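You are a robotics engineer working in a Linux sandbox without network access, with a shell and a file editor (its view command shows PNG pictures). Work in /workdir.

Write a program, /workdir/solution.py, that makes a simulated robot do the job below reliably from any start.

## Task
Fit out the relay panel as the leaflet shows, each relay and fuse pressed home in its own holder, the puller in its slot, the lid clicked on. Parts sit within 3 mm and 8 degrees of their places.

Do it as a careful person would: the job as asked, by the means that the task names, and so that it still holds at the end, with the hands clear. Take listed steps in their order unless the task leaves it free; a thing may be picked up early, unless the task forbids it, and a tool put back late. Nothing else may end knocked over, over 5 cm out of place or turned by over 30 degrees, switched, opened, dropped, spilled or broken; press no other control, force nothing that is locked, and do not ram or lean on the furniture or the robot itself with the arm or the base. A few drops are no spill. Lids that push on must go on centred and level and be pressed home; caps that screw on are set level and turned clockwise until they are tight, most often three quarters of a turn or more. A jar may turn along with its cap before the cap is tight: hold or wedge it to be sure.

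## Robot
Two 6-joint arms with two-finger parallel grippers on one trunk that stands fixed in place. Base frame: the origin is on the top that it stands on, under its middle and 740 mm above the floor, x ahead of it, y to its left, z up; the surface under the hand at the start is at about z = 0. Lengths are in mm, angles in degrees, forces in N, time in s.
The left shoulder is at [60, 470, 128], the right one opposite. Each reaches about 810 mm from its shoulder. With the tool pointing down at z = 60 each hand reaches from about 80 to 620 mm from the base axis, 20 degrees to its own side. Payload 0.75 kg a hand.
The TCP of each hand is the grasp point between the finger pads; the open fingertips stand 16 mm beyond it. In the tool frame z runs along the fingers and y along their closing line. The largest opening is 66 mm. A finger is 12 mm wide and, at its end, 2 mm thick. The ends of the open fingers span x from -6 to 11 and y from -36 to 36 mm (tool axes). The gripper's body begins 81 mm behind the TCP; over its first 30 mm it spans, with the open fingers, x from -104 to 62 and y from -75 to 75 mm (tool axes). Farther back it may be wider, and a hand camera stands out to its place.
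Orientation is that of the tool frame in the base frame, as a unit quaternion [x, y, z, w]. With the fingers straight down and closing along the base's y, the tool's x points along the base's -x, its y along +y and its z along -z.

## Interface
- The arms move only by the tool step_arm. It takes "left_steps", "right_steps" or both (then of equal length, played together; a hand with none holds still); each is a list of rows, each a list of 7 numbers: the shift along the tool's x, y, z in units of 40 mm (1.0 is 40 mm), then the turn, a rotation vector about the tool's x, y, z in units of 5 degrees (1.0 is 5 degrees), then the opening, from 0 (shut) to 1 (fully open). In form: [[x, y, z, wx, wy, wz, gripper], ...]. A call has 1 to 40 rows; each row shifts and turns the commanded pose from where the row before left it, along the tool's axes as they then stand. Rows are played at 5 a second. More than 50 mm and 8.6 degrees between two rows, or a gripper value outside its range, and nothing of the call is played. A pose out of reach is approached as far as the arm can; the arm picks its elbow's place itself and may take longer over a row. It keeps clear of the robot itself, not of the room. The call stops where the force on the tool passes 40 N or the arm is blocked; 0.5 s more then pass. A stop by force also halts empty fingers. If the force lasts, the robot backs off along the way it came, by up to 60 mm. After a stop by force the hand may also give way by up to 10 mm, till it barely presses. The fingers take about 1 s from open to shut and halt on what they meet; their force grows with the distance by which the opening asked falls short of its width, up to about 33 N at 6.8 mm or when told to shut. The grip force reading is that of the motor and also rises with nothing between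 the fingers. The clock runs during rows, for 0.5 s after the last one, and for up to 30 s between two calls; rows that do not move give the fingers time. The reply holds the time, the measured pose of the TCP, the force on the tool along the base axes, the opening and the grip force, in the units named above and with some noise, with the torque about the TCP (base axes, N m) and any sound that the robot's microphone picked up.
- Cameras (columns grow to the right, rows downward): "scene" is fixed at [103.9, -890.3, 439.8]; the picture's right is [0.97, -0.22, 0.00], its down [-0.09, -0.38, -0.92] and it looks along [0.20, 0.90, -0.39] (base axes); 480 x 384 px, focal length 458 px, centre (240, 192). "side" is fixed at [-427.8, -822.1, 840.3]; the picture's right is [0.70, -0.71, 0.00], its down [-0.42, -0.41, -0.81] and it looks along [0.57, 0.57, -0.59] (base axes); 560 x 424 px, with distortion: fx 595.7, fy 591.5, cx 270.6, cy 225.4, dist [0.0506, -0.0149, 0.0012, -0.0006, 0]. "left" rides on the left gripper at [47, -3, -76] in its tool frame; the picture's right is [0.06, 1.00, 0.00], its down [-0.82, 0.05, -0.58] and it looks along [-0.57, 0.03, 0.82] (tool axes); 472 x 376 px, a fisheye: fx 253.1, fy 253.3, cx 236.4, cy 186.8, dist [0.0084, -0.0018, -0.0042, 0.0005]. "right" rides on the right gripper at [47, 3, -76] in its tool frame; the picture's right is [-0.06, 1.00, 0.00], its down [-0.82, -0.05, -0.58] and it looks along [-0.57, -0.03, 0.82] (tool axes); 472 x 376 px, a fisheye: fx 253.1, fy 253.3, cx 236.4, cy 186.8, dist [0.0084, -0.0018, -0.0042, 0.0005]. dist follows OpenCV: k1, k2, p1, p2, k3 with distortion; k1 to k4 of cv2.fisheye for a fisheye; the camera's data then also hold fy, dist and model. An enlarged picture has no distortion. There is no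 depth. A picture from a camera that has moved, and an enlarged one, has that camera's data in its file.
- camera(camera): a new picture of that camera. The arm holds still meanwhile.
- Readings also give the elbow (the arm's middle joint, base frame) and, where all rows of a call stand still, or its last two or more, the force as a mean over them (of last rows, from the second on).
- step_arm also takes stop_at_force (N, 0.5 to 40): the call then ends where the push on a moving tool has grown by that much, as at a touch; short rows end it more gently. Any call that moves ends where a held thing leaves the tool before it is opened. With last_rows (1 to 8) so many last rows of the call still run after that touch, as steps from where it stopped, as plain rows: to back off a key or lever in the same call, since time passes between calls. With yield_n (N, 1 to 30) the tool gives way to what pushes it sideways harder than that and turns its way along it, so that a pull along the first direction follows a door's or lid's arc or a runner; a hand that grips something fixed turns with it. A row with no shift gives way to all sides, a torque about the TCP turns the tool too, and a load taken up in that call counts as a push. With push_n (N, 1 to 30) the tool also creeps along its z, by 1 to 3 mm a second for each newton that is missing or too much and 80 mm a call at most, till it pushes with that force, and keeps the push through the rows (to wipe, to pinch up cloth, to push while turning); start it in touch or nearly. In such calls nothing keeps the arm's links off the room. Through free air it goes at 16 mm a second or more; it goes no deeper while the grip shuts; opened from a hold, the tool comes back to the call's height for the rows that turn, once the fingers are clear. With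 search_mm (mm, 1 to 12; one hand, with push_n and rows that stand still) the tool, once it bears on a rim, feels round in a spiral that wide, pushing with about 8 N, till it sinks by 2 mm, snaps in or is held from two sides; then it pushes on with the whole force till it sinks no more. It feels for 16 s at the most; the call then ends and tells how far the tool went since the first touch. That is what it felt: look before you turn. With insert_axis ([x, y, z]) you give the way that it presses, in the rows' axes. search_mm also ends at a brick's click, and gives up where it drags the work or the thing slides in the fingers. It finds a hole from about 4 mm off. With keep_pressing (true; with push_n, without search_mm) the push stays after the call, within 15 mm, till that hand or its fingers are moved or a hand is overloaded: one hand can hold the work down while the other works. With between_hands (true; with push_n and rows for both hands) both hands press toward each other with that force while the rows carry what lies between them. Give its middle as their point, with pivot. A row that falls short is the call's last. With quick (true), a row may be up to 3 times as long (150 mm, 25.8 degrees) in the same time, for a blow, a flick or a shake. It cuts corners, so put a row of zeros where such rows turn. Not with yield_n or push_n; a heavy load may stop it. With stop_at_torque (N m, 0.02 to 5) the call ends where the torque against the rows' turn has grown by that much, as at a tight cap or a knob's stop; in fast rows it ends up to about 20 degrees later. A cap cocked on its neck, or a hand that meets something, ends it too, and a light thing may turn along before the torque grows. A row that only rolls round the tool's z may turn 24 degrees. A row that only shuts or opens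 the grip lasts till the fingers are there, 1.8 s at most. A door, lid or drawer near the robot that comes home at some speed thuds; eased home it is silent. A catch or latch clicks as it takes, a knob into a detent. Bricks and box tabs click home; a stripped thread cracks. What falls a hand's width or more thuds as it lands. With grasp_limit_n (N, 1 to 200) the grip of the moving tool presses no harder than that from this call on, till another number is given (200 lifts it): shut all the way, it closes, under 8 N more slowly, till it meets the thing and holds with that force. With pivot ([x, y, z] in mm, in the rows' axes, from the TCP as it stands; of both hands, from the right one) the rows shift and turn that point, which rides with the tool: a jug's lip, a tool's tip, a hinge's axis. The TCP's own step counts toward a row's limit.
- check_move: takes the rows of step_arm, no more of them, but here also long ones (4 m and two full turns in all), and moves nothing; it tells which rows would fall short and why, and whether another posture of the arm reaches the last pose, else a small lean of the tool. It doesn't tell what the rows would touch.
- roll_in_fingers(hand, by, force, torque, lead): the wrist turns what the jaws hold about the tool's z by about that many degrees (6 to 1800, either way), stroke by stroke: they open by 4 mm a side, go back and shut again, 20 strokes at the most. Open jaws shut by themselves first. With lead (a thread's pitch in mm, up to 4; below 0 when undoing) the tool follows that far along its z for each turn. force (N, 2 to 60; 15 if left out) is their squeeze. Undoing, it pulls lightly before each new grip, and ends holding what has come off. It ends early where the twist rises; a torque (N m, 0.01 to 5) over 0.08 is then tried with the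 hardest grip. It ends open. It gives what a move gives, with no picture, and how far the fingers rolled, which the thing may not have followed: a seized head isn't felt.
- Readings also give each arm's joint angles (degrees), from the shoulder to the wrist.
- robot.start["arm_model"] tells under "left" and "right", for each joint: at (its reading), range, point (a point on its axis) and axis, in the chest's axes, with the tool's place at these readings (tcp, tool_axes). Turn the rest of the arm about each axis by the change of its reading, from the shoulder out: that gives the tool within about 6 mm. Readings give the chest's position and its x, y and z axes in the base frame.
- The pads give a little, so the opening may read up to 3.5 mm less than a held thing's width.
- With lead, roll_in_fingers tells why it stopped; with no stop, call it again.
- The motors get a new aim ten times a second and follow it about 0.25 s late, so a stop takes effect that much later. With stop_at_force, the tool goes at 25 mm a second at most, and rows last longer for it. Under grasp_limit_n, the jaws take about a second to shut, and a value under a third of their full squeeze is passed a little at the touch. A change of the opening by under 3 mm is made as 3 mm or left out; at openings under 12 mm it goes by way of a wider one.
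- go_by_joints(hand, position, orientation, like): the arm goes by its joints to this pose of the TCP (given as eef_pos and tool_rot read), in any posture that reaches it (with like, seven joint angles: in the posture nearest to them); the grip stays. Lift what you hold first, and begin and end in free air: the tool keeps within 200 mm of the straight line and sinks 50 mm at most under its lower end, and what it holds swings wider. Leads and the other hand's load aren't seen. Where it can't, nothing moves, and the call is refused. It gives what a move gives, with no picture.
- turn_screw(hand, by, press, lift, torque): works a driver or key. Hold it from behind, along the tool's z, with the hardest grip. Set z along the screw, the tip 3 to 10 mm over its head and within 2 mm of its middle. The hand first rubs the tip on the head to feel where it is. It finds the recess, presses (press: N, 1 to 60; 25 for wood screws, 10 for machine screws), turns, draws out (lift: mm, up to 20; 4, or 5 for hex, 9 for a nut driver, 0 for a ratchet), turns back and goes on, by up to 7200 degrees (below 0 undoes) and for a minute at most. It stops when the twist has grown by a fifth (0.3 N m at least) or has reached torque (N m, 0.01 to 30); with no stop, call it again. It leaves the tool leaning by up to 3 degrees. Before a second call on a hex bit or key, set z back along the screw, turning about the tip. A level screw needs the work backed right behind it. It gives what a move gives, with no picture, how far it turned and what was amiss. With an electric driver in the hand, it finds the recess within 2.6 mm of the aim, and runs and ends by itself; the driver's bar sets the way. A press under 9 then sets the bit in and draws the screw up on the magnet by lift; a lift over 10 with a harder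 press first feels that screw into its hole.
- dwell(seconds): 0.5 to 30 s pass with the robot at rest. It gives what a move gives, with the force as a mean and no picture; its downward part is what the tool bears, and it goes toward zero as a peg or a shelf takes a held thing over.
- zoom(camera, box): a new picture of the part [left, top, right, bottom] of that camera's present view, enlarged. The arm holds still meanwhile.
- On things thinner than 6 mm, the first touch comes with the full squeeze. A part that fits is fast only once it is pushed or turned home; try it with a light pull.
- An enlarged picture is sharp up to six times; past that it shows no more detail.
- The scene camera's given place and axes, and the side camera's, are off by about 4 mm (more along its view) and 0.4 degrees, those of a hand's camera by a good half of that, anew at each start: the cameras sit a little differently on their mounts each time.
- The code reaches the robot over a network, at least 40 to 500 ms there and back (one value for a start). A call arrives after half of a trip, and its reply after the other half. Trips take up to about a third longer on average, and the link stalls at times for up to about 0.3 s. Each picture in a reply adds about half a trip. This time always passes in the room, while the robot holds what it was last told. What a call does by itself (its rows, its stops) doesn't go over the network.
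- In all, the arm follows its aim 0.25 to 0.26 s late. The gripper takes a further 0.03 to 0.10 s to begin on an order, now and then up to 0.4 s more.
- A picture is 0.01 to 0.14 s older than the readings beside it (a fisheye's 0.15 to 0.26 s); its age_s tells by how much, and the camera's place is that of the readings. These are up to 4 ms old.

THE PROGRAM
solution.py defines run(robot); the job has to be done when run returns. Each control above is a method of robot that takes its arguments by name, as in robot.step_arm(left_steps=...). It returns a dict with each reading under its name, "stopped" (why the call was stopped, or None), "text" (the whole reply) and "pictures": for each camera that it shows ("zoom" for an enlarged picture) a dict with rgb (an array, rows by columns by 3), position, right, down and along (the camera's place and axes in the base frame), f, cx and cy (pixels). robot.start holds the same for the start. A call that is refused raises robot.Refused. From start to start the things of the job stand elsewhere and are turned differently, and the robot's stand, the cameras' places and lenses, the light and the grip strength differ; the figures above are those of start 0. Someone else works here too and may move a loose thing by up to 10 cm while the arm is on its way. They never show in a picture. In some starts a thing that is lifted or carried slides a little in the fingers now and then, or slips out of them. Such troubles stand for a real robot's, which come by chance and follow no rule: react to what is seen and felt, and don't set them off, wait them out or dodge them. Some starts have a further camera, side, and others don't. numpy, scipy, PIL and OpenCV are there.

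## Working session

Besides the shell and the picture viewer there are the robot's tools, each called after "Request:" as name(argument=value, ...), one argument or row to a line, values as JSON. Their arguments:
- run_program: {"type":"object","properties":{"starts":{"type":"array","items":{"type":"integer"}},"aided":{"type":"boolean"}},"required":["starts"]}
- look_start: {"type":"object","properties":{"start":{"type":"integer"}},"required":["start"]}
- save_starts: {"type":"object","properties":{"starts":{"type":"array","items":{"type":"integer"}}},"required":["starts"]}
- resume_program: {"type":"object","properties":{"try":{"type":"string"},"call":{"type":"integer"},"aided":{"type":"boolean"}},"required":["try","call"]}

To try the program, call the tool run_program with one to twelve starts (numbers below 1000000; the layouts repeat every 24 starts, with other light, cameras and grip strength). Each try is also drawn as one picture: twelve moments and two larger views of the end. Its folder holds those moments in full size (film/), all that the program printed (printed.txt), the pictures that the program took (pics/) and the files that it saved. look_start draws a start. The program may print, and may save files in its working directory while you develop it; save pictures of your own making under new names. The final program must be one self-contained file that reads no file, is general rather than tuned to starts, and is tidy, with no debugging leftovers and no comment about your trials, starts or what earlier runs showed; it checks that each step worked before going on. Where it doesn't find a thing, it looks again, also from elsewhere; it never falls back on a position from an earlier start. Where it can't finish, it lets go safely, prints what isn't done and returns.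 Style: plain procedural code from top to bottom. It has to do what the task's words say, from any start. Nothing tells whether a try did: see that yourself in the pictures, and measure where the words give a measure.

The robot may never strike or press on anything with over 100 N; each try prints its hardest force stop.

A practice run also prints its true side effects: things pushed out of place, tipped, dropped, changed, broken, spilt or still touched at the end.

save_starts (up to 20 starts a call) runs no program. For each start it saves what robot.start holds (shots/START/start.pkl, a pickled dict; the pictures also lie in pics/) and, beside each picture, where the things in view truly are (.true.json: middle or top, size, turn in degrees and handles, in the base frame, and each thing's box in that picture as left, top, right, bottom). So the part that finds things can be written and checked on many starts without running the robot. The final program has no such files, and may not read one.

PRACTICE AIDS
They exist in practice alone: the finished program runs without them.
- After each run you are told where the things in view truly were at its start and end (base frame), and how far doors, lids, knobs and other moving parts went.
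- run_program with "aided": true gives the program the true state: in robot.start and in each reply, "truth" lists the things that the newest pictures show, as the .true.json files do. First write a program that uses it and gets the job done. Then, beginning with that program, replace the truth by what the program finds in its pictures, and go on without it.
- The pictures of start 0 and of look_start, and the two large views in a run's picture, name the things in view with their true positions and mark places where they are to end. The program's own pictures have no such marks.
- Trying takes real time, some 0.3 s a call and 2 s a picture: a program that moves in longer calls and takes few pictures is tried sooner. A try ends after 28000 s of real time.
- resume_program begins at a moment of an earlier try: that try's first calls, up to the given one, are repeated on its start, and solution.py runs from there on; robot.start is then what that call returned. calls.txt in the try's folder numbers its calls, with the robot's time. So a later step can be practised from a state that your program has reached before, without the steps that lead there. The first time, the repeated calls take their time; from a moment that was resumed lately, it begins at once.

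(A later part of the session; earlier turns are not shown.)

```bash
cd /workdir/dev; wc -l src/*; cat src/10_geom.py src/20_arm.py
```

```text
  156 src/10_geom.py
  209 src/20_arm.py
  155 src/30_panel.py
   59 src/35_kinds.py
  205 src/40_room.py
  189 src/50_survey.py
  237 src/55_fit.py
  188 src/60_look.py
  171 src/65_plan.py
  334 src/70_insert.py
   71 src/90_main.py
 1974 total
import cv2
import numpy as np
from scipy import ndimage
from scipy.optimize import least_squares
from scipy.spatial.transform import Rotation

# ---------------------------------------------------------------- geometry

HANDS = ("right", "left")
SIDE = {"left": 1.0, "right": -1.0}
UPPER_ARM, UPPER_BEND, FOREARM, WRIST_TO_TCP = 305.94, np.radians(11.31), 300.0, 199.75
JOINT_LOW = np.radians([-100, -98, 32, -168, 16, -168])
JOINT_HIGH = np.radians([74.5, 65, 171, 168, 120, 168])
TIP = np.array([0, 0, 16.0])
LENS = np.array([47.0, 0, -76])
WRIST = np.array([0, 0, -WRIST_TO_TCP])
DOWN = np.diag([-1.0, 1, -1])
UP = np.array([0, 0, 1.0])


def rx(a):
    c, s = np.cos(a), np.sin(a)
    return np.array([[1, 0, 0], [0, c, -s], [0, s, c]])


def ry(a):
    c, s = np.cos(a), np.sin(a)
    return np.array([[c, 0, s], [0, 1, 0], [-s, 0, c]])


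def rz(a):
    c, s = np.cos(a), np.sin(a)
    return np.array([[c, -s, 0], [s, c, 0], [0, 0, 1]])


def pose(R, p):
    T = np.eye(4)
    T[:3, :3], T[:3, 3] = R, p
    return T


def inv(T):
    return pose(T[:3, :3].T, -T[:3, :3].T @ T[:3, 3])


def apply(T, points):
    return np.asarray(points, float) @ T[:3, :3].T + T[:3, 3]


def shifted(T, by):
    return pose(T[:3, :3], T[:3, 3] + by)


def twist(v):
    """The pose of a shift (mm) and a rotation vector (degrees)."""
    return pose(cv2.Rodrigues(np.radians(v[3:6]))[0], v[:3])


def twist_about(point, v):
    T = twist(v)
    return shifted(T, point - T[:3, :3] @ point)


def turn_of(R):
    """The rotation vector of R in degrees."""
    return np.degrees(cv2.Rodrigues(np.ascontiguousarray(R[:3, :3]))[0][:, 0])


def twist_of(T):
    return np.r_[T[:3, 3], turn_of(T)]


def between(A, B, share):
    turn = twist(np.r_[0, 0, 0, turn_of(A[:3, :3].T @ B[:3, :3]) * share])
    return shifted(A @ turn, (B[:3, 3] - A[:3, 3]) * share)


def tool_turn(yaw, tilt, lean=0.0):
    """Tool axes: yaw is the heading of its -x, tilt lifts the camera side, lean lifts one finger."""
    return rz(np.radians(yaw)) @ ry(np.radians(tilt)) @ rx(np.radians(lean)) @ DOWN


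def shoulder(hand):
    return np.array([60, 470 * SIDE[hand], 128.0])


def chain(hand, q):
    """The joints' axes, a point on each, and the tool's pose."""
    m = -SIDE[hand]
    waist = rz(m * q[0])
    fore = waist @ ry(q[1] + q[2])
    root = shoulder(hand)
    elbow = root + (waist @ ry(q[1] + UPPER_BEND))[:, 2] * UPPER_ARM
    wrist = elbow + fore[:, 2] * FOREARM
    rolled = fore @ rz(m * q[3])
    R = rolled @ ry(q[4]) @ rz(m * q[5])
    axes = np.array([m * UP, waist[:, 1], waist[:, 1], m * fore[:, 2], rolled[:, 1], m * R[:, 2]])
    return axes, np.array([root, root, elbow, wrist, wrist, wrist]), pose(R, wrist + R[:, 2] * WRIST_TO_TCP)


def forward(hand, q):
    return chain(hand, q)[2]


def inverse(hand, T):
    """Joint angles for the tool pose T, elbow up; NaN if it is too far."""
    m = -SIDE[hand]
    w = T[:3, 3] - T[:3, 2] * WRIST_TO_TCP - shoulder(hand)
    c = (w @ w - UPPER_ARM ** 2 - FOREARM ** 2) / (2 * UPPER_ARM * FOREARM)
    if abs(c) > 1:
        return np.full(6, np.nan)
    waist, bend = np.arctan2(w[1], w[0]), np.arccos(c)
    upper = np.arctan2(np.hypot(w[0], w[1]), w[2]) - np.arctan2(FOREARM * np.sin(bend), UPPER_ARM + FOREARM * c)
    M = (rz(waist) @ ry(upper + bend)).T @ T[:3, :3]
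    return np.array([m * waist, upper - UPPER_BEND, bend + UPPER_BEND, m * np.arctan2(M[1, 2], M[0, 2]),
                     np.arccos(np.clip(M[2, 2], -1, 1)), m * np.arctan2(M[2, 1], -M[2, 0])])


def lever(hand, q, point):
    """How a point of the tool moves with each joint (3 x 6, mm per radian)."""
    axes, roots, _ = chain(hand, q)
    return np.cross(axes, point - roots).T


def project(picture, points):
    """Pixels of points given in the camera's own frame."""
    X = np.asarray(points, float)
    k = picture.get("dist")
    if picture.get("model") == "fisheye":
        r = np.hypot(X[..., 0], X[..., 1]) + 1e-9
        t = np.arctan2(r, X[..., 2])
        t2 = t * t
        s = t * (1 + t2 * (k[0] + t2 * (k[1] + t2 * (k[2] + t2 * k[3])))) / r
        x, y = X[..., 0] * s, X[..., 1] * s
    else:
        z = np.maximum(X[..., 2], 1e-3)
        x, y = X[..., 0] / z, X[..., 1] / z
    return np.stack([picture["cx"] - 0.5 + picture["f"] * x,
                     picture["cy"] - 0.5 + picture.get("fy", picture["f"]) * y], -1)


def sample(image, pixels):
    uv = pixels.astype(np.float32)
    return cv2.remap(image, uv[..., 0], uv[..., 1], cv2.INTER_LINEAR, borderMode=cv2.BORDER_REPLICATE)


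def inside(picture, pixels, margin=0):
    rows, columns = picture["rgb"].shape[:2]
    u, v = pixels[..., 0], pixels[..., 1]
    return (u >= margin) & (u <= columns - 1 - margin) & (v >= margin) & (v <= rows - 1 - margin)


def stated_camera(picture):
    u, _, v = np.linalg.svd(np.stack([picture["right"], picture["down"], picture["along"]], 1))
    return pose(u @ v, picture["position"])


# ---------------------------------------------------------------- arms
# Poses are true ones. The errors of each arm's joints, camera mount and foot are learned from the
# panel, and each joint trails its command by a sag and a friction band that are fed forward.

STIFFNESS = np.array([110, 250, 150, 45, 75, 15.0])
ERROR_SPREAD = np.array([3, 3, 3, 3, 3, 3, 2.5, 2.5, 2.5, 0.35, 0.35, 0.35, 4, 4, 3, 0.3, 0.3, 0.01])
ARM = {}
LINK = {}


def read_pose(reply, hand):
    return pose(Rotation.from_quat(reply[hand + "_tool_rot"]).as_matrix(), reply[hand + "_eef_pos"])


def note(reply):
    for hand in HANDS:
        arm = ARM[hand]
        arm["q"] = inverse(hand, read_pose(reply, hand))
        arm["width"] = reply[hand + "_grip_width"]
        arm["force"] = np.array(reply.get(hand + "_mean force", reply[hand + "_contact_force"]))
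    for line in reply["text"].split("\n"):
        if line.startswith("heard:"):
            LINK["heard"] += line.replace(",", " ").split()[1:]
    return reply


def wake_arms(robot):
    LINK.update(robot=robot, heard=[])
    for hand in HANDS:
        T = read_pose(robot.start, hand)
        ARM[hand] = dict(command=T, aim=inverse(hand, T), way=np.zeros(6), bias=np.zeros(6), grip=1.0,
                         lens=robot.start["pictures"][hand], camera=inv(T) @ stated_camera(robot.start["pictures"][hand]))
        set_errors(hand, np.zeros(18))
    note(robot.start)


def set_errors(hand, errors):
    ARM[hand].update(errors=errors, offsets=np.radians(errors[:6]), foot=twist_about(shoulder(hand), errors[12:]),
                     mount=twist_about(LENS, errors[6:12]) @ ARM[hand]["camera"])


def joints_for(hand, T):
    return inverse(hand, inv(ARM[hand]["foot"]) @ T) - ARM[hand]["offsets"]


def tool_at(hand, q=None):
    return ARM[hand]["foot"] @ forward(hand, (ARM[hand]["q"] if q is None else q) + ARM[hand]["offsets"])


def within_limits(q, spare=0.0):
    return bool(np.all(q > JOINT_LOW + np.radians(spare)) and np.all(q < JOINT_HIGH - np.radians(spare)))


def lag(hand, q, way):
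    """How far the command has to lead the joints when they last moved the given way."""
    axes, roots, T = chain(hand, q)
    load = np.zeros(6)
    for mass, place, carried_by in ((1.0, roots[3] + 100 * T[:3, 2], 6), (0.8, roots[3], 3), (0.5, roots[2], 2)):
        load[:carried_by] += mass * 9.81e-3 * (np.cross(axes, place - roots) @ -UP)[:carried_by]
    sag = -load * [0, 0.06, 0.08, 0.45, 0.4, 0]
    band = np.array([0.24, 0.065 * abs(load[1]), 0.42, 0.12, 0.13, 0.22])
    return np.radians(sag + band * way) + ARM[hand]["bias"]


def row_between(A, B, grip):
    step = inv(A) @ B
    return [float(v) for v in (*step[:3, 3] / 40, *turn_of(step) / 5, grip)]


def resync(hand):
    """Makes the arm's command known again by giving it an absolute one at the place where it stands."""
    arm = ARM[hand]
    q = np.clip(arm["q"] + lag(hand, arm["q"], 0.0), JOINT_LOW, JOINT_HIGH)
    T = forward(hand, q)
    note(LINK["robot"].go_by_joints(hand=hand, position=T[:3, 3].tolist(),
                                    orientation=Rotation.from_matrix(T[:3, :3]).as_quat().tolist(),
                                    like=np.degrees(np.insert(q, 2, 0)).tolist()))
    arm.update(command=T, aim=arm["q"], way=np.zeros(6))


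def play(hand, commands, rest=0, **options):
    """Sends commanded poses as rows; tells whether all were played."""
    arm = ARM[hand]
    commands = list(commands) + [commands[-1] if len(commands) else arm["command"]] * rest
    for first in range(0, len(commands), 40):
        part = [arm["command"]] + commands[first:first + 40]
        rows = [row_between(A, B, arm["grip"]) for A, B in zip(part, part[1:])]
        reply = note(LINK["robot"].step_arm(**{hand + "_steps": rows}, **options))
        arm["command"] = part[-1]
        if reply["stopped"] or "out of reach" in reply["text"]:
            arm.update(command=read_pose(reply, hand), aim=arm["q"], way=np.zeros(6))
            return False
    return True


def follow(hand, path, rest=1, free=True, push=None, **options):
    """Runs along joint angles, one row each. In free air the lag that is left over is learned."""
    arm = ARM[hand]
    if not np.all(np.isfinite(path)):
        return False
    commands = []
    last = arm["q"] if free else arm["aim"]
    for k, q in enumerate(path):
        moved = np.abs(q - last) > np.radians(0.03)
        arm["way"] = np.where(moved, np.sign(q - last), arm["way"])
        last = np.where(moved, q, last)
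        extra = 0.0 if push is None else push * (k + 1) / len(path)
        commands.append(forward(hand, q + lag(hand, q, arm["way"]) + extra))
    arm["aim"] = path[-1]
    smooth, previous = [], arm["command"]
    for T in commands:
        step = inv(previous) @ T
        count = int(max(np.linalg.norm(step[:3, 3]) / 49, np.linalg.norm(turn_of(step)) / 8.5)) + 1
        smooth += [between(previous, T, (i + 1) / count) for i in range(count)]
        previous = T
    done = play(hand, smooth, rest, **options)
    if done and free:
        arm["bias"] = np.clip(arm["bias"] + 0.8 * (path[-1] - arm["q"]), -0.02, 0.02)
    return done


def joint_path(hand, start, goal, step=36.0, turn=6.8):
    """Rows along a straight line in joint space, slowing toward the end."""
    shares = np.linspace(0, 1, 13)
    poses = [forward(hand, start + (goal - start) * s) for s in shares]
    rows = np.cumsum([0] + [max(np.linalg.norm(B[:3, 3] - A[:3, 3]) / step, np.linalg.norm(turn_of(inv(A) @ B)) / turn,
                                1e-6) for A, B in zip(poses, poses[1:])])
    marks = np.linspace(0, rows[-1], int(rows[-1] + 0.4) + 2)[1:]
    if rows[-1] > 1.5:
        marks = np.insert(marks, -1, marks[-1] - 0.25)
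    return [start + (goal - start) * s for s in np.interp(marks, rows, shares)]


def line_path(hand, start, goal, step=15.0):
    count = int(max(np.linalg.norm(goal[:3, 3] - start[:3, 3]) / step, np.linalg.norm(turn_of(inv(start) @ goal)) / 5)) + 1
    return [joints_for(hand, between(start, goal, (i + 1) / count)) for i in range(count)]


def go_line(hand, T, step=15.0, **options):
    return follow(hand, line_path(hand, tool_at(hand), T, step), **options)


def miss(hand, T, point=TIP):
    return apply(tool_at(hand), point) - apply(T, point)


def beyond(values, slack):
    return values - np.clip(values, -slack, slack)


def nudge(hand, T, point, down, lead=0.0, slack=0.0):
    """One small step down. The wrist, which has the least friction, swings a point of the tool toward its place."""
    command = ARM[hand]["command"]
    reach = np.radians(np.cross(command[:3, :2].T, command[:3, :3] @ (point - WRIST)))
    aside = np.clip(-0.75 * beyond(miss(hand, T, point)[:2], slack), -2, 2)
    swing = np.linalg.solve(reach[:, :2] @ reach[:, :2].T + 0.8 * np.eye(2), reach[:, :2] @ aside)
    righting = np.clip(-0.5 * beyond(turn_of(inv(T) @ tool_at(hand)), np.array([1.5, 1.5, 0.1]) + slack), -0.5, 0.5)
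    command = command @ twist_about(WRIST, np.r_[0, 0, 0, swing, 0]) @ twist_about(point, np.r_[0, 0, 0, righting])
    joints = inverse(hand, shifted(command, -UP * max(down + swing @ reach[:, 2], 0))) + lead
    return bool(np.all(np.isfinite(joints))) and play(hand, [forward(hand, joints)])


def bearing(hand):
    return ARM[hand]["force"][2] > 6.5


def creep(hand, T, point, height, within, stride=3.5):
    """Lowers a point of the tool in small steps till it stands so high over its place, or bears on something."""
    for _ in range(int(abs(miss(hand, T, point)[2] - height) / stride) + 12):
        off = miss(hand, T, point)
        if off[2] - height < 0.5 and np.linalg.norm(off[:2]) < within:
            return True
        if not nudge(hand, T, point, min(0.7 * (off[2] - height), stride)) or bearing(hand):
            return False
    return bool(np.all(np.abs(miss(hand, T, point) - UP * height) < 2.0))


def pressing(hand, q, point, force):
    """The lead of the joints that makes a point of the tool press straight down with a force."""
    return lever(hand, q, apply(forward(hand, q), point)).T @ (-UP * force) / 1000 / STIFFNESS


def set_grip(hand, opening, rest=1, **options):
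    """Opens the fingers to so many mm."""
    ARM[hand]["grip"] = float(np.clip(opening / 66.0, 0, 1))
    play(hand, [], rest, **options)
    return ARM[hand]["width"]


def camera_of(picture):
    return tool_at(picture["hand"], picture["q"]) @ ARM[picture["hand"]]["mount"]


def photo(hand, target=None, span=None):
    """A picture of the hand's camera: all of it, or enlarged to so many mm around a point."""
    robot, arm = LINK["robot"], ARM[hand]
    if target is None:
        picture = robot.camera(camera=hand)["pictures"][hand]
    else:
        point = apply(inv(tool_at(hand) @ arm["mount"]), target)
        rows, columns = arm["lens"]["rgb"].shape[:2]
        half = int(np.clip(arm["lens"]["f"] * span / np.linalg.norm(point) / 2, 36, 150))
        u, v = np.clip(project(arm["lens"], point), half, [columns - half, rows - half]).astype(int).tolist()
        picture = robot.zoom(camera=hand, box=[u - half, v - half, u + half, v + half])["pictures"]["zoom"]
    turn = stated_camera(picture)[:3, :3] @ arm["camera"][:3, :3].T
    arm["q"] = inverse(hand, pose(turn, forward(hand, arm["q"])[:3, 3]))
    return dict(picture, hand=hand, q=arm["q"], opening=arm["width"])
```

```bash
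cd /workdir/dev; cat src/70_insert.py
```

```text
# ---------------------------------------------------------------- taking and leaving

def hover_over(hand, T):
    """The pose over a working pose at which the opened hand is clear of everything."""
    boxes, points, hover = obstacles(), hand_points(66), shifted(T, 25 * UP)
    for height in (25, 35, 45, 60, 80):
        q = joints_for(hand, shifted(T, height * UP))
        if not within_limits(q):
            break
        hover = shifted(T, height * UP)
        if clearance(hand, q, boxes, points) > 18:
            break
    return hover


def lift_off(hand, T):
    """Takes the hand straight up from a working pose."""
    here, hover = tool_at(hand), hover_over(hand, T)
    if not follow(hand, line_path(hand, here, shifted(here, 9 * UP), 4) + line_path(hand, shifted(here, 9 * UP), hover), rest=0):
        resync(hand)


def ease_off(hand):
    """Takes the load off a hand that bears on something."""
    for _ in range(8):
        if ARM[hand]["force"][2] < 3.5:
            break
        play(hand, [shifted(ARM[hand]["command"], UP * np.clip(ARM[hand]["force"][2] / 8, 0.6, 3))])
    return not bearing(hand)


def holding(hand, part):
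    return ARM[hand]["width"] > min(grip_width(part["kind"], part["in_hand"]), KINDS[part["kind"]]["body"][2]) - 4


def still_there(hand, part):
    """A last look from over the part, since it may have been moved while the hand was on its way."""
    kind, P = part["kind"], part["pose"]
    view = prepared(photo(hand, part["place"], 90), part["colour"])
    T = fit_part([view], kind, P, (2, 1.5, 1), (P, [0.7, 0.7, 0.7, 1, 1, 1]))
    merit = judge([view], kind, T) @ MERIT
    say("there", merit, middle_of(kind, T) - part["place"])  # dev
    keep("there", pic=view["picture"], T=T, kind=kind, merit=merit)  # dev
    doubted, part["doubted"] = part.get("doubted"), part["place"]
    return merit > (0.35 if kind in ("lid", "puller") else 0.6) or (doubted is not None and np.linalg.norm(doubted - part["place"]) < 3)


def take(hand, part, T, opening):
    """Picks the part up; tells whether the hand holds it."""
    kind, P = part["kind"], part["pose"]
    ARM[hand]["grip"] = opening / 66
    if not travel(hand, hover_over(hand, T), rest=2) or not still_there(hand, part):
        return False
    over = apply(P, part_points(kind))[:, 2].max() - apply(T, FINGERTIP)[:, 2].min()
    slope = -T[2, 1] * T[:3, 1] * [1, 1, 0]
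    if miss(hand, T, PAD)[2] > over + 14:
        go_line(hand, shifted(T, (UP + slope) * (over + 9)), 8)
    arrived = creep(hand, shifted(T, slope * over), PAD, over + 2, 1.0)
    for share in (0.66, 0.33) if np.linalg.norm(slope) > 0.05 else ():
        arrived = arrived and creep(hand, shifted(T, slope * over * share), PAD, over * share, 1.5)
    if arrived and not creep(hand, T, PAD, 0.4, 2.0):
        arrived = miss(hand, T, PAD)[2] < min(3.5, over - 2) and ease_off(hand)
    part["in_hand"] = shifted(inv(T) @ P, -(miss(hand, T, PAD) @ T[:3, :3]) * [1, 0, 1])
    say("take", hand, arrived, miss(hand, T, PAD), opening)  # dev
    if arrived:
        set_grip(hand, 0)
        say("width", ARM[hand]["width"], grip_width(kind, part["in_hand"]))  # dev
    held = arrived and holding(hand, part) and ARM[hand]["width"] < grip_width(kind, part["in_hand"]) + 2
    if not held:
        set_grip(hand, opening)
    lift_off(hand, T)
    if held and holding(hand, part):
        MAP["wrong"].append((part["name"], part["place"]))
        part.update(doubted=None, disturbed=True)
        return True
    return False


def put(hand, part, T):
    """Lays the held part down at a tool pose and lets it go; tells whether it got there."""
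    kind = part["kind"]
    hover = hover_over(hand, T)
    if not (travel(hand, shifted(hover, 8 * UP), part) and go_line(hand, shifted(T, 6 * UP), 10) and holding(hand, part)):
        return False
    creep(hand, T, PAD, 0, 3.0)
    ease_off(hand)
    set_pose(part, shifted(T, miss(hand, T, PAD) * [1, 1, 0]) @ part["in_hand"])
    set_grip(hand, grip_width(kind, part["in_hand"]) + 10)
    lift_off(hand, T)
    return True


def letting_down(hand, part):
    """A tool pose that brings a part, however askew it is held, as low as it gets over a free place."""
    boxes, choices = obstacles(part), []
    held = apply(part["in_hand"], part_points(part["kind"]))
    spots = resting_spots(part, boxes)
    for spot in spots[CHANCE.integers(len(spots), size=600)]:
        R = tool_turn(CHANCE.uniform(0, 360), CHANCE.uniform(-55, 55))
        middle, lowest = R @ held.mean(0), (np.r_[held, FINGERTIP] @ R[2]).min()
        T = pose(R, spot - [*middle[:2], lowest])
        cost = joint_cost(hand, T, 30) + (middle[2] - lowest) / 2 + spot[2]
        if cost < np.inf:
            choices.append((cost + room_cost(hand, T, ARM[hand]["width"] + 10, boxes), len(choices), T))
    return min(choices)[2]


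def put_aside(hand, part, index):
    """Gets rid of a part that is still in the hand; if it has fallen, its place is forgotten."""
    for _ in range(3):
        if not holding(hand, part):
            break
        if part["kind"] == "lid":
            plan = (0, None, part["pose"] @ inv(part["in_hand"]))
        else:
            plan = resting_plan(part, index, [(0, hand, part["in_hand"])], obstacles(part))
        if plan and put(hand, part, plan[2]):
            return
        if part["kind"] != "lid" and put(hand, part, letting_down(hand, part)):
            part["pose"] = None
            return
    if not holding(hand, part):
        say("LOST", part["name"])  # dev
        set_pose(part, None)


def move(part, index):
    """Lays a part where it can be taken to its holder from; tells whether there was a grip for that."""
    kind, P, boxes = part["kind"], part["pose"], obstacles(part)
    grips = []
    for cost, hand, T, opening in moving_grips(kind, P, boxes)[:40]:
        if sum(grip[1] == hand for grip in grips) < 6 and allowed(hand, T):
            grips.append((cost + CHANCE.uniform(0, part.get("failures", 0)), hand, inv(T) @ P, T, opening))
    plan = resting_plan(part, index, grips, boxes) if grips else None
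    if plan is None:
        return False
    _, (_, hand, _, T, opening), _, S = plan
    say("move", hand, plan[0], plan[1][0], round(np.degrees(np.arccos(-T[2, 2]))), middle_of(kind, S))  # dev
    if not take(hand, part, T, opening):
        part["failures"] = part.get("failures", 0) + 1
        return True
    laid = put_pose(kind, S, part["in_hand"])
    if not put(hand, part, plan[2] if laid is None else laid):
        put_aside(hand, part, index)
    return True


def drag(part):
    """Draws a part that no grip can reach into the open under shut fingertips; tells whether there was a way."""
    kind, boxes = part["kind"], obstacles(part)
    points, upward = apply(part["pose"], part_points(kind)) + 2 * UP, np.abs(part["pose"][2, :3])
    top = part["place"] + UP * KINDS[kind]["body"][upward.argmax()] / 2 / upward.max()
    ways = []
    for heading in np.radians(np.arange(0, 360, 20)):
        shift = 45 * rz(heading)[:, 0]
        room = [distances(points + shift * share, boxes).min() for share in np.linspace(0, 1, 10)]
        if min(room) > min(room[0], 5) - 0.5 and room[-1] > 10:
            ways.append((min(room[-1], 35) - np.linalg.norm((top + shift)[:2] - [260, 250 * np.sign(top[1])]) / 4, shift))
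    for _, shift in sorted(ways, key=lambda way: -way[0]):
        for hand, T, point in fingertip_poses(top, HANDS, boxes, shift):
            ARM[hand]["grip"] = 0.0
            if travel(hand, shifted(T, 32 * UP)) and go_line(hand, shifted(T, 10 * UP), 8):
                creep(hand, T, point, 2, 1.0)
                pressed = shifted(T, -5 * UP)
                follow(hand, line_path(hand, tool_at(hand), pressed, 2) + line_path(hand, pressed, shifted(pressed, shift), 3), free=False)
                say("drag", hand, shift, miss(hand, shifted(T, shift), point))  # dev
                lift_off(hand, shifted(T, shift))
                part.update(pose=None, place=part["place"] + 0.8 * shift)
                return True
    return False


# ---------------------------------------------------------------- setting a part into its holder

def watch(hand, target, working):
    """Puts the hand's camera where it sees aslant under the other hand, which is to take the working poses."""
    other, points, choices = other_than(hand), hand_points(66), []
    boxes = obstacles(more=[b for T in working for b in arm_boxes(other, joints_for(other, T))])
    leaning = np.arctan2(*-working[0][1::-1, 2])
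    ARM[hand]["grip"] = 1.0
    for bearing in np.radians(np.arange(0, 360, 15)):
        off = np.degrees(np.arccos(np.cos(bearing - leaning))) if working[0][2, 2] > -0.98 else 125
        for rise, distance in lattice([28, 36, 46], [190, 240, 300], [0])[:, :2] if off > 70 else []:
            ray = rz(bearing) @ ry(-np.radians(rise))[:, 0]
            for yaw, tilt in lattice(np.degrees(bearing) + np.array([0, 150, 180, 210]), [-25, -10, 50], [0])[:, :2]:
                T = pose(tool_turn(yaw, tilt), 0)
                T[:3, 3] = target + ray * distance - T[:3, :3] @ LENS
                seen = apply(inv(T @ ARM[hand]["mount"]), target)
                q = joints_for(hand, T)
                if abs(seen[0]) < 0.55 * seen[2] and -0.6 * seen[2] < seen[1] < 0.5 * seen[2] and within_limits(q, 2):
                    cost = 0.4 * abs(off - 125) + 0.6 * rise + 0.12 * distance + 0.1 * np.degrees(np.abs(q - ARM[hand]["q"])).max()
                    choices.append((cost, len(choices), T, q))
    around = target + lattice([-16, 16], [-16, 16], [-20, 20])
    for _, _, T, q in sorted(choices)[:200]:
        if (not behind_fingers(apply(inv(T), around), LENS, 66).any() and clearance(hand, q, boxes, points) > 30
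                and travel(hand, T, rest=2, beside=True)):
            return True
    return False


def view_on_panel(hand, target, span, colour):
    """A close view whose camera is placed by the panel's marks around the target."""
    picture = photo(hand, target, span)
    view = prepared(picture, colour, on_table=False)
    C = fine_panel(picture, inv(PANEL["pose"]) @ view["camera"], (2.5, 1.5), (0.6, 0.05), 3)[0]
    return dict(view, camera=PANEL["pose"] @ C)


def inspect(hand, part, watched):
    """Measures how the part sits in the hand; gives how well that agrees, and the error of the hand's reckoned pose."""
    kind = part["kind"]
    target = middle_of(kind, tool_at(hand) @ part["in_hand"])
    views = [view_on_panel(h, target, span, part["colour"]) for h, span in ((hand, 100), (other_than(hand), 90))[:1 + watched]]
    tool = views[0]["camera"] @ inv(ARM[hand]["mount"])
    views[0]["free"][:] = 1
    for view in views:
        view.update(holder=tool, opening=ARM[hand]["width"])
    along_fingers = np.abs(part["in_hand"][1, :3])
    spread = np.r_[2.0 - 1.3 * along_fingers, 0.8 + 4 * along_fingers]
    poses, merits = [], []
    for slips in (lattice([0], [0, 4, -4, 8, -8, 14, -14], [0]), lattice([-4, 0, 4], np.arange(-28, 29, 8), [-4, 0, 4])):
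        for x, pitch, z in slips:
            start = tool @ twist_about(PAD, [x, 0, z, 0, pitch, 0]) @ part["in_hand"]
            poses.append(fit_part(views, kind, start, (3, 2, 1.5, 1, 0.7), (start, spread)))
            merits.append(judge(views, kind, poses[-1]) @ [1, 0.3, 0.5, 0])
        if max(merits) > 0.8:
            break
    say("inspect", watched, max(merits), twist_of(inv(tool @ part["in_hand"]) @ poses[int(np.argmax(merits))]), apply(tool @ inv(tool_at(hand)), target) - target)  # dev
    part["in_hand"] = inv(tool) @ poses[int(np.argmax(merits))]
    keep("inspect", pics=[v["picture"] for v in views], cams=[v["camera"] for v in views], tool=tool, T=tool @ part["in_hand"], kind=kind, col=part["colour"], opening=ARM[hand]["width"], merit=max(merits))  # dev
    return max(merits), tool @ inv(tool_at(hand))


def lower_onto(hand, T, point, least):
    """Lowers a point of the tool till it lightly bears on something, or stands so high over its place."""
    sent = miss(hand, T, point)[2]
    while least < miss(hand, T, point)[2] < sent + 2.5 and nudge(hand, T, point, 1.0, slack=0.15):
        sent -= 1.0
        TRACE.append([0, *miss(hand, T, point), ARM[hand]["force"][2]])  # dev


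def push_down(hand, T, point, least, step, most):
    """Presses harder by steps of force till the point stands so high over its place or a part is heard to go home."""
    gained = 0.0
    for _ in range(most // step):
        before, lead = miss(hand, T, point)[2], pressing(hand, ARM[hand]["q"], point, step)
        if before < least or went_home() or not nudge(hand, T, point, gained, lead, slack=0.3):
            break
        gained = max(before - miss(hand, T, point)[2], 0)
        TRACE.append([1, *miss(hand, T, point), ARM[hand]["force"][2]])  # dev
    return miss(hand, T, point)[2]


def went_home():
    """Whether a part was heard to go home, and not to come out again."""
    return [sound for sound in ["pop"] + LINK["heard"] if sound in ("snap", "click", "pop")][-1] != "pop"


def work_in(hand, part, goal):
    """Feels the part into its holder and pushes it most of the way; tells whether it seems to have gone in."""
    size = KINDS[part["kind"]]
    T, tip = goal @ inv(part["in_hand"]), apply(part["in_hand"], -size["blades"][3] * UP)
    LINK["heard"] = []
    go_line(hand, shifted(T, UP * (size["way"] + 8)), 3)
    n = LINK["robot"].n; TRACE.clear()  # dev
    if not creep(hand, T, tip, size["way"] + 2.5, 0.4, 2.0):
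        return False
    say("hover", LINK["robot"].n - n, miss(hand, T, tip) @ goal[:3, :3], turn_of(inv(T) @ tool_at(hand)))  # dev
    lower_onto(hand, T, tip, size["short"])
    height = push_down(hand, T, tip, size["way"] - 2.2, 3, size["probe"])
    if height < size["way"] - 2.2:
        height = push_down(hand, T, tip, size["short"], 3, 30 - size["probe"])
    say("work", *[np.r_[(t[1:4] @ goal[:3, :3])[:2], size["way"] - t[3], t[4]].round(1).tolist() for k, t in enumerate(TRACE) if t[0] or k + 1 == len(TRACE) or TRACE[k + 1][0]])  # dev
    keep("work", trace=TRACE, kind=part["kind"])  # dev
    follow(hand, [ARM[hand]["q"]], free=False)
    return height < 0.55 * size["way"]


def stands_in(hand, part, goal, watched):
    """Whether a small fuse, which turns easily in the grip, is seen to stand upright in its slots."""
    _, error = inspect(hand, part, watched)
    off = twist_of(inv(goal) @ error @ tool_at(hand) @ part["in_hand"])
    say("stands", off)  # dev
    return part["kind"] != "mini" or bool(np.all(np.abs(off) < [2.0, 1.8, 4.2, 12, 6, 6]))


def set_in(hand, part, goal):
    """Takes the held part to its holder and works it in; tells whether it is left there."""
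    kind, way = part["kind"], KINDS[part["kind"]]["way"]
    T = goal @ inv(part["in_hand"])
    above = shifted(T, UP * (way + 12))
    if not (travel(hand, shifted(T, UP * (way + 38)), part) and go_line(hand, above, 8, rest=2)):
        return False
    watched = holding(hand, part) and watch(other_than(hand), middle_of(kind, above @ part["in_hand"]), [above, T])
    for aside in ((0, 0), (0, 0), (0, 0.6), (0, -0.6), (0.9, 0), (-0.9, 0)):
        if not holding(hand, part):
            return False
        merit, error = inspect(hand, part, watched)
        aim = inv(error) @ goal @ twist([*aside, 0, 0, 0, 0])
        T = aim @ inv(part["in_hand"])
        if merit < 0.35 or setting_cost(hand, kind, shifted(aim, UP), part["in_hand"], obstacles(part)) == np.inf:
            break
        if work_in(hand, part, aim) and stands_in(hand, part, goal, watched):
            set_pose(part, goal)
            set_grip(hand, grip_width(kind, part["in_hand"]) + 6)
            lift_off(hand, T)
            return True
        above = shifted(T, UP * (way + 12))
        go_line(hand, above, 5, rest=2)
    go_line(hand, shifted(above, 26 * UP))
    return False


def press_home(part, hands):
    """Presses on the part's head with shut fingertips; tells whether it went home."""
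    head = apply(part["pose"], UP * KINDS[part["kind"]]["body"][2])
    for most, (hand, T, point) in zip((30, 42, 42), fingertip_poses(head, hands, obstacles(part))):
        ARM[hand]["grip"] = 0.0
        if not (travel(hand, shifted(T, 32 * UP)) and go_line(hand, shifted(T, 12 * UP), 8)):
            continue
        creep(hand, T, point, 6, 0.8)
        TRACE.clear()  # dev
        lower_onto(hand, T, point, -2)
        height = push_down(hand, T, point, -2, 6, most)
        say("press", hand, round(np.degrees(np.arccos(-T[2, 2]))), np.round([t[3] for t in TRACE if t[0]], 1), miss(hand, T, point), ARM[hand]["force"], LINK["heard"])  # dev
        lift_off(hand, T)
        if went_home() or (most > 30 and abs(height) < 1.3):
            return True
        if height < -2 or height > KINDS[part["kind"]]["way"]:
            break
    return False
TRACE = []  # dev
```

```bash
cd /workdir/dev; cat src/90_main.py; cat e21.py; cat devlog.py
```

```text
# ---------------------------------------------------------------- the job

def make_room(part):
    """Looks at the part's neighbours, or else moves the nearest one away; tells whether anything changed."""
    if not moving_grips(part["kind"], part["pose"], obstacles(loose=False)):
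        return False
    near = [other for other in PARTS if other is not part and other["kind"] not in ("lid", "puller")
            and other["place"] is not None and np.linalg.norm(other["place"] - part["place"]) < 75]
    for other in sorted(near, key=lambda o: (o["pose"] is not None, np.linalg.norm(o["place"] - part["place"]))):
        if other["pose"] is None:
            look_at(other)
            return True
        holder = [k for k, (name, *_) in enumerate(HOLDERS) if name == other["name"] and k not in PANEL["filled"]]
        if look_at(other) and move(other, holder[0]):
            return True
    return False


def fit(name, index):
    """Brings a part of that name home to a holder (the lid has no index); tells whether it sits there."""
    for _ in range(12):
        part = find(name)
        if part is None:
            return False
        kind = part["kind"]
        plans = direct_plans(kind, part["pose"], index, obstacles(part)) if is_level(part["pose"]) else []
        plan = next((plan for plan in plans[:6] if allowed(plan[1], plan[2])), None)
        if plan is None or (plan[0] > 3.5 or part.get("failures", 0) % 3 == 2) and kind not in ("lid", "puller") and not part.get("staged"):
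            part["staged"] = True
            if kind != "lid" and (move(part, index) or plan is None and (make_room(part) or drag(part))):
                continue
            if plan is None:
                return False
        _, hand, T, opening, goal = plan
        say("direct", hand, plan[0], round(np.degrees(np.arccos(-T[2, 2]))))  # dev
        if take(hand, part, T, opening):
            if not set_in(hand, part, goal):
                put_aside(hand, part, index)
            elif kind == "puller" or went_home() or press_home(part, [hand, other_than(hand)]):
                PARTS[:] = [other for other in PARTS if other is not part]
                ROOM["seated"] += part_boxes(part)[:1]
                PANEL["filled"][index] = True
                return True
        part.update(failures=part.get("failures", 0) + 1, staged=False)
    return False


def run(robot):
    wake_arms(robot)
    draw_panel()
    PARTS[:] = [dict(name=name, kind=kind, colour=colour_of(name), place=None, pose=None)
                for name, kind, *_ in HOLDERS + [("lid", "lid")]]
    if not get_bearings():
        print("Nothing is done: the panel, the racks or the leaflet could not be made out.")
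        return
    fit_all()


def fit_all():
    for index, (name, *_) in list(enumerate(HOLDERS)) * 2:
        if index not in PANEL["filled"]:
            mark(index)  # dev
            fit(name, index)
    if len(PANEL["filled"]) == len(HOLDERS):
        mark(None)  # dev
        fit("lid", None)
    for hand in HANDS:
        go_home(hand)
    print("Not done: " + ", ".join(part["name"] for part in PARTS) if PARTS else "The panel is fitted out and closed.")
LIMIT = 2100
def both_views(tag):
    for h in HANDS: keep(tag, pic=photo(h))
def main(robot):
    wake_arms(robot); draw_panel()
    PARTS[:] = [dict(name=name, kind=kind, colour=colour_of(name), place=None, pose=None) for name, kind, *_ in HOLDERS + [("lid", "lid")]]
    get_bearings()
    globals()['survey'] = lambda: None
    for index in (16, 10, 18, None):
        mark(index); say('RESULT', fit(HOLDERS[index][0] if index is not None else 'lid', index))
    for hand in HANDS: go_home(hand)
    for hand in HANDS:
        if go_to_view(hand, apply(PANEL['pose'], [0, 100 * SIDE[hand], 0]), 200, slant=55) is not None: keep('end', pic=photo(hand))
    for hand in HANDS: go_home(hand)

import pickle, time, os, traceback
np.set_printoptions(precision=1, suppress=True, linewidth=200)
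LIMIT = 5400
class Late(BaseException): pass
class Proxy:
    def __init__(s, robot):
        s.r = robot; s.start = robot.start; s.Refused = robot.Refused; s.log = []; s.n = 0; s.clock = 0; s.t0 = time.time()
    def __getattr__(s, name):
        f = getattr(s.r, name)
        def call(**kw):
            s.n += 1
            if time.time() - s.t0 > LIMIT: raise Late()
            r = f(**kw)
            s.log.append(dict(n=s.n, name=name, kw=kw, r={k: v for k, v in r.items() if k != 'pictures'}))
            s.last = r; s.clock = r.get('clock', s.clock)
            if r.get('stopped') or 'out of reach' in r['text']: say('STOP', list(kw)[0], r.get('stopped'), r['text'][:150].replace('\n',' '))
            for l in r['text'].split('\n'):
                if 'sound' in l or 'heard' in l: say('SOUND', l)
            return r
        return call
KEEP = []
def say(*a):
    r = LINK['robot']; open('trace.txt', 'a').write(' '.join([f'{r.n}/{r.clock:.0f}'] + [f'{x:.2f}' if isinstance(x, (float, np.floating)) else str(x) for x in a]) + '\n')
def keep(name, **kw):
    for p in kw.get('pics', []) + ([kw['pic']] if 'pic' in kw else []):
        if 'jpg' not in p: p['jpg'] = cv2.imencode('.jpg', p['rgb'], [1, 95])[1]
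    slim = lambda p: {k: v for k, v in p.items() if k != 'rgb'}
    if 'pics' in kw: kw['pics'] = [slim(p) for p in kw['pics']]
    if 'pic' in kw: kw['pic'] = slim(kw['pic'])
    with open('keep.pkl', 'ab') as f: pickle.dump(dict(name=name, n=LINK['robot'].n, **kw), f)
def state(): return pickle.loads(pickle.dumps(dict(ARM=ARM, PANEL={k: v for k, v in PANEL.items() if k not in ('marks', 'whole', 'sights')}, ROOM=ROOM, PARTS=PARTS, MAP={k: v.astype(np.float16) if k in ('colours', 'edges') else v for k, v in MAP.items()})))
def mark(index):
    say('=====', index, HOLDERS[index][0] if index is not None else 'lid'); keep('mark', index=index, st=state())
def restore(st):
    draw_panel()
    for k, v in st.items():
        if k == 'PARTS': PARTS[:] = v
        else: globals()[k].update({a: b.astype(np.float32) if getattr(b, 'dtype', 0) == np.float16 else b for a, b in v.items()})
def kept(folder):
    with open(folder + '/keep.pkl', 'rb') as f:
        while True:
            try: yield pickle.load(f)
            except EOFError: return
def resume_at(robot, folder, index):
    LINK.update(robot=robot, heard=[]); restore([k for k in kept('/workdir/runs/' + folder) if k['name'] == 'mark' and k['index'] == index][0]['st']); note(robot.start)
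    for h in HANDS: resync(h)
real_fit = fit
def fit(name, index):
    try: return real_fit(name, index)
    except Exception:
        say('CRASH', traceback.format_exc()[-700:]); LINK['crashes'] = LINK.get('crashes', 0) + 1
        if LINK['crashes'] > 3: raise
        for h in HANDS:
            resync(h)
            if ARM[h]['grip'] < .01: set_grip(h, 40)
            go_line(h, shifted(tool_at(h), 40 * UP))
real_run = run
def run(robot):
    p = Proxy(robot); t = time.time(); c = time.process_time()
    try: globals().get('main', real_run)(p)
    except Late: print('late')
    except Exception: print(traceback.format_exc()[-100:]); say('CRASH', traceback.format_exc()[-900:])
    finally:
        pickle.dump(dict(log=p.log), open('log.pkl', 'wb'))
        print('calls', p.n, 'clock', round(p.clock), 'real', round(time.time() - t), 'cpu', round(time.process_time() - c))
```

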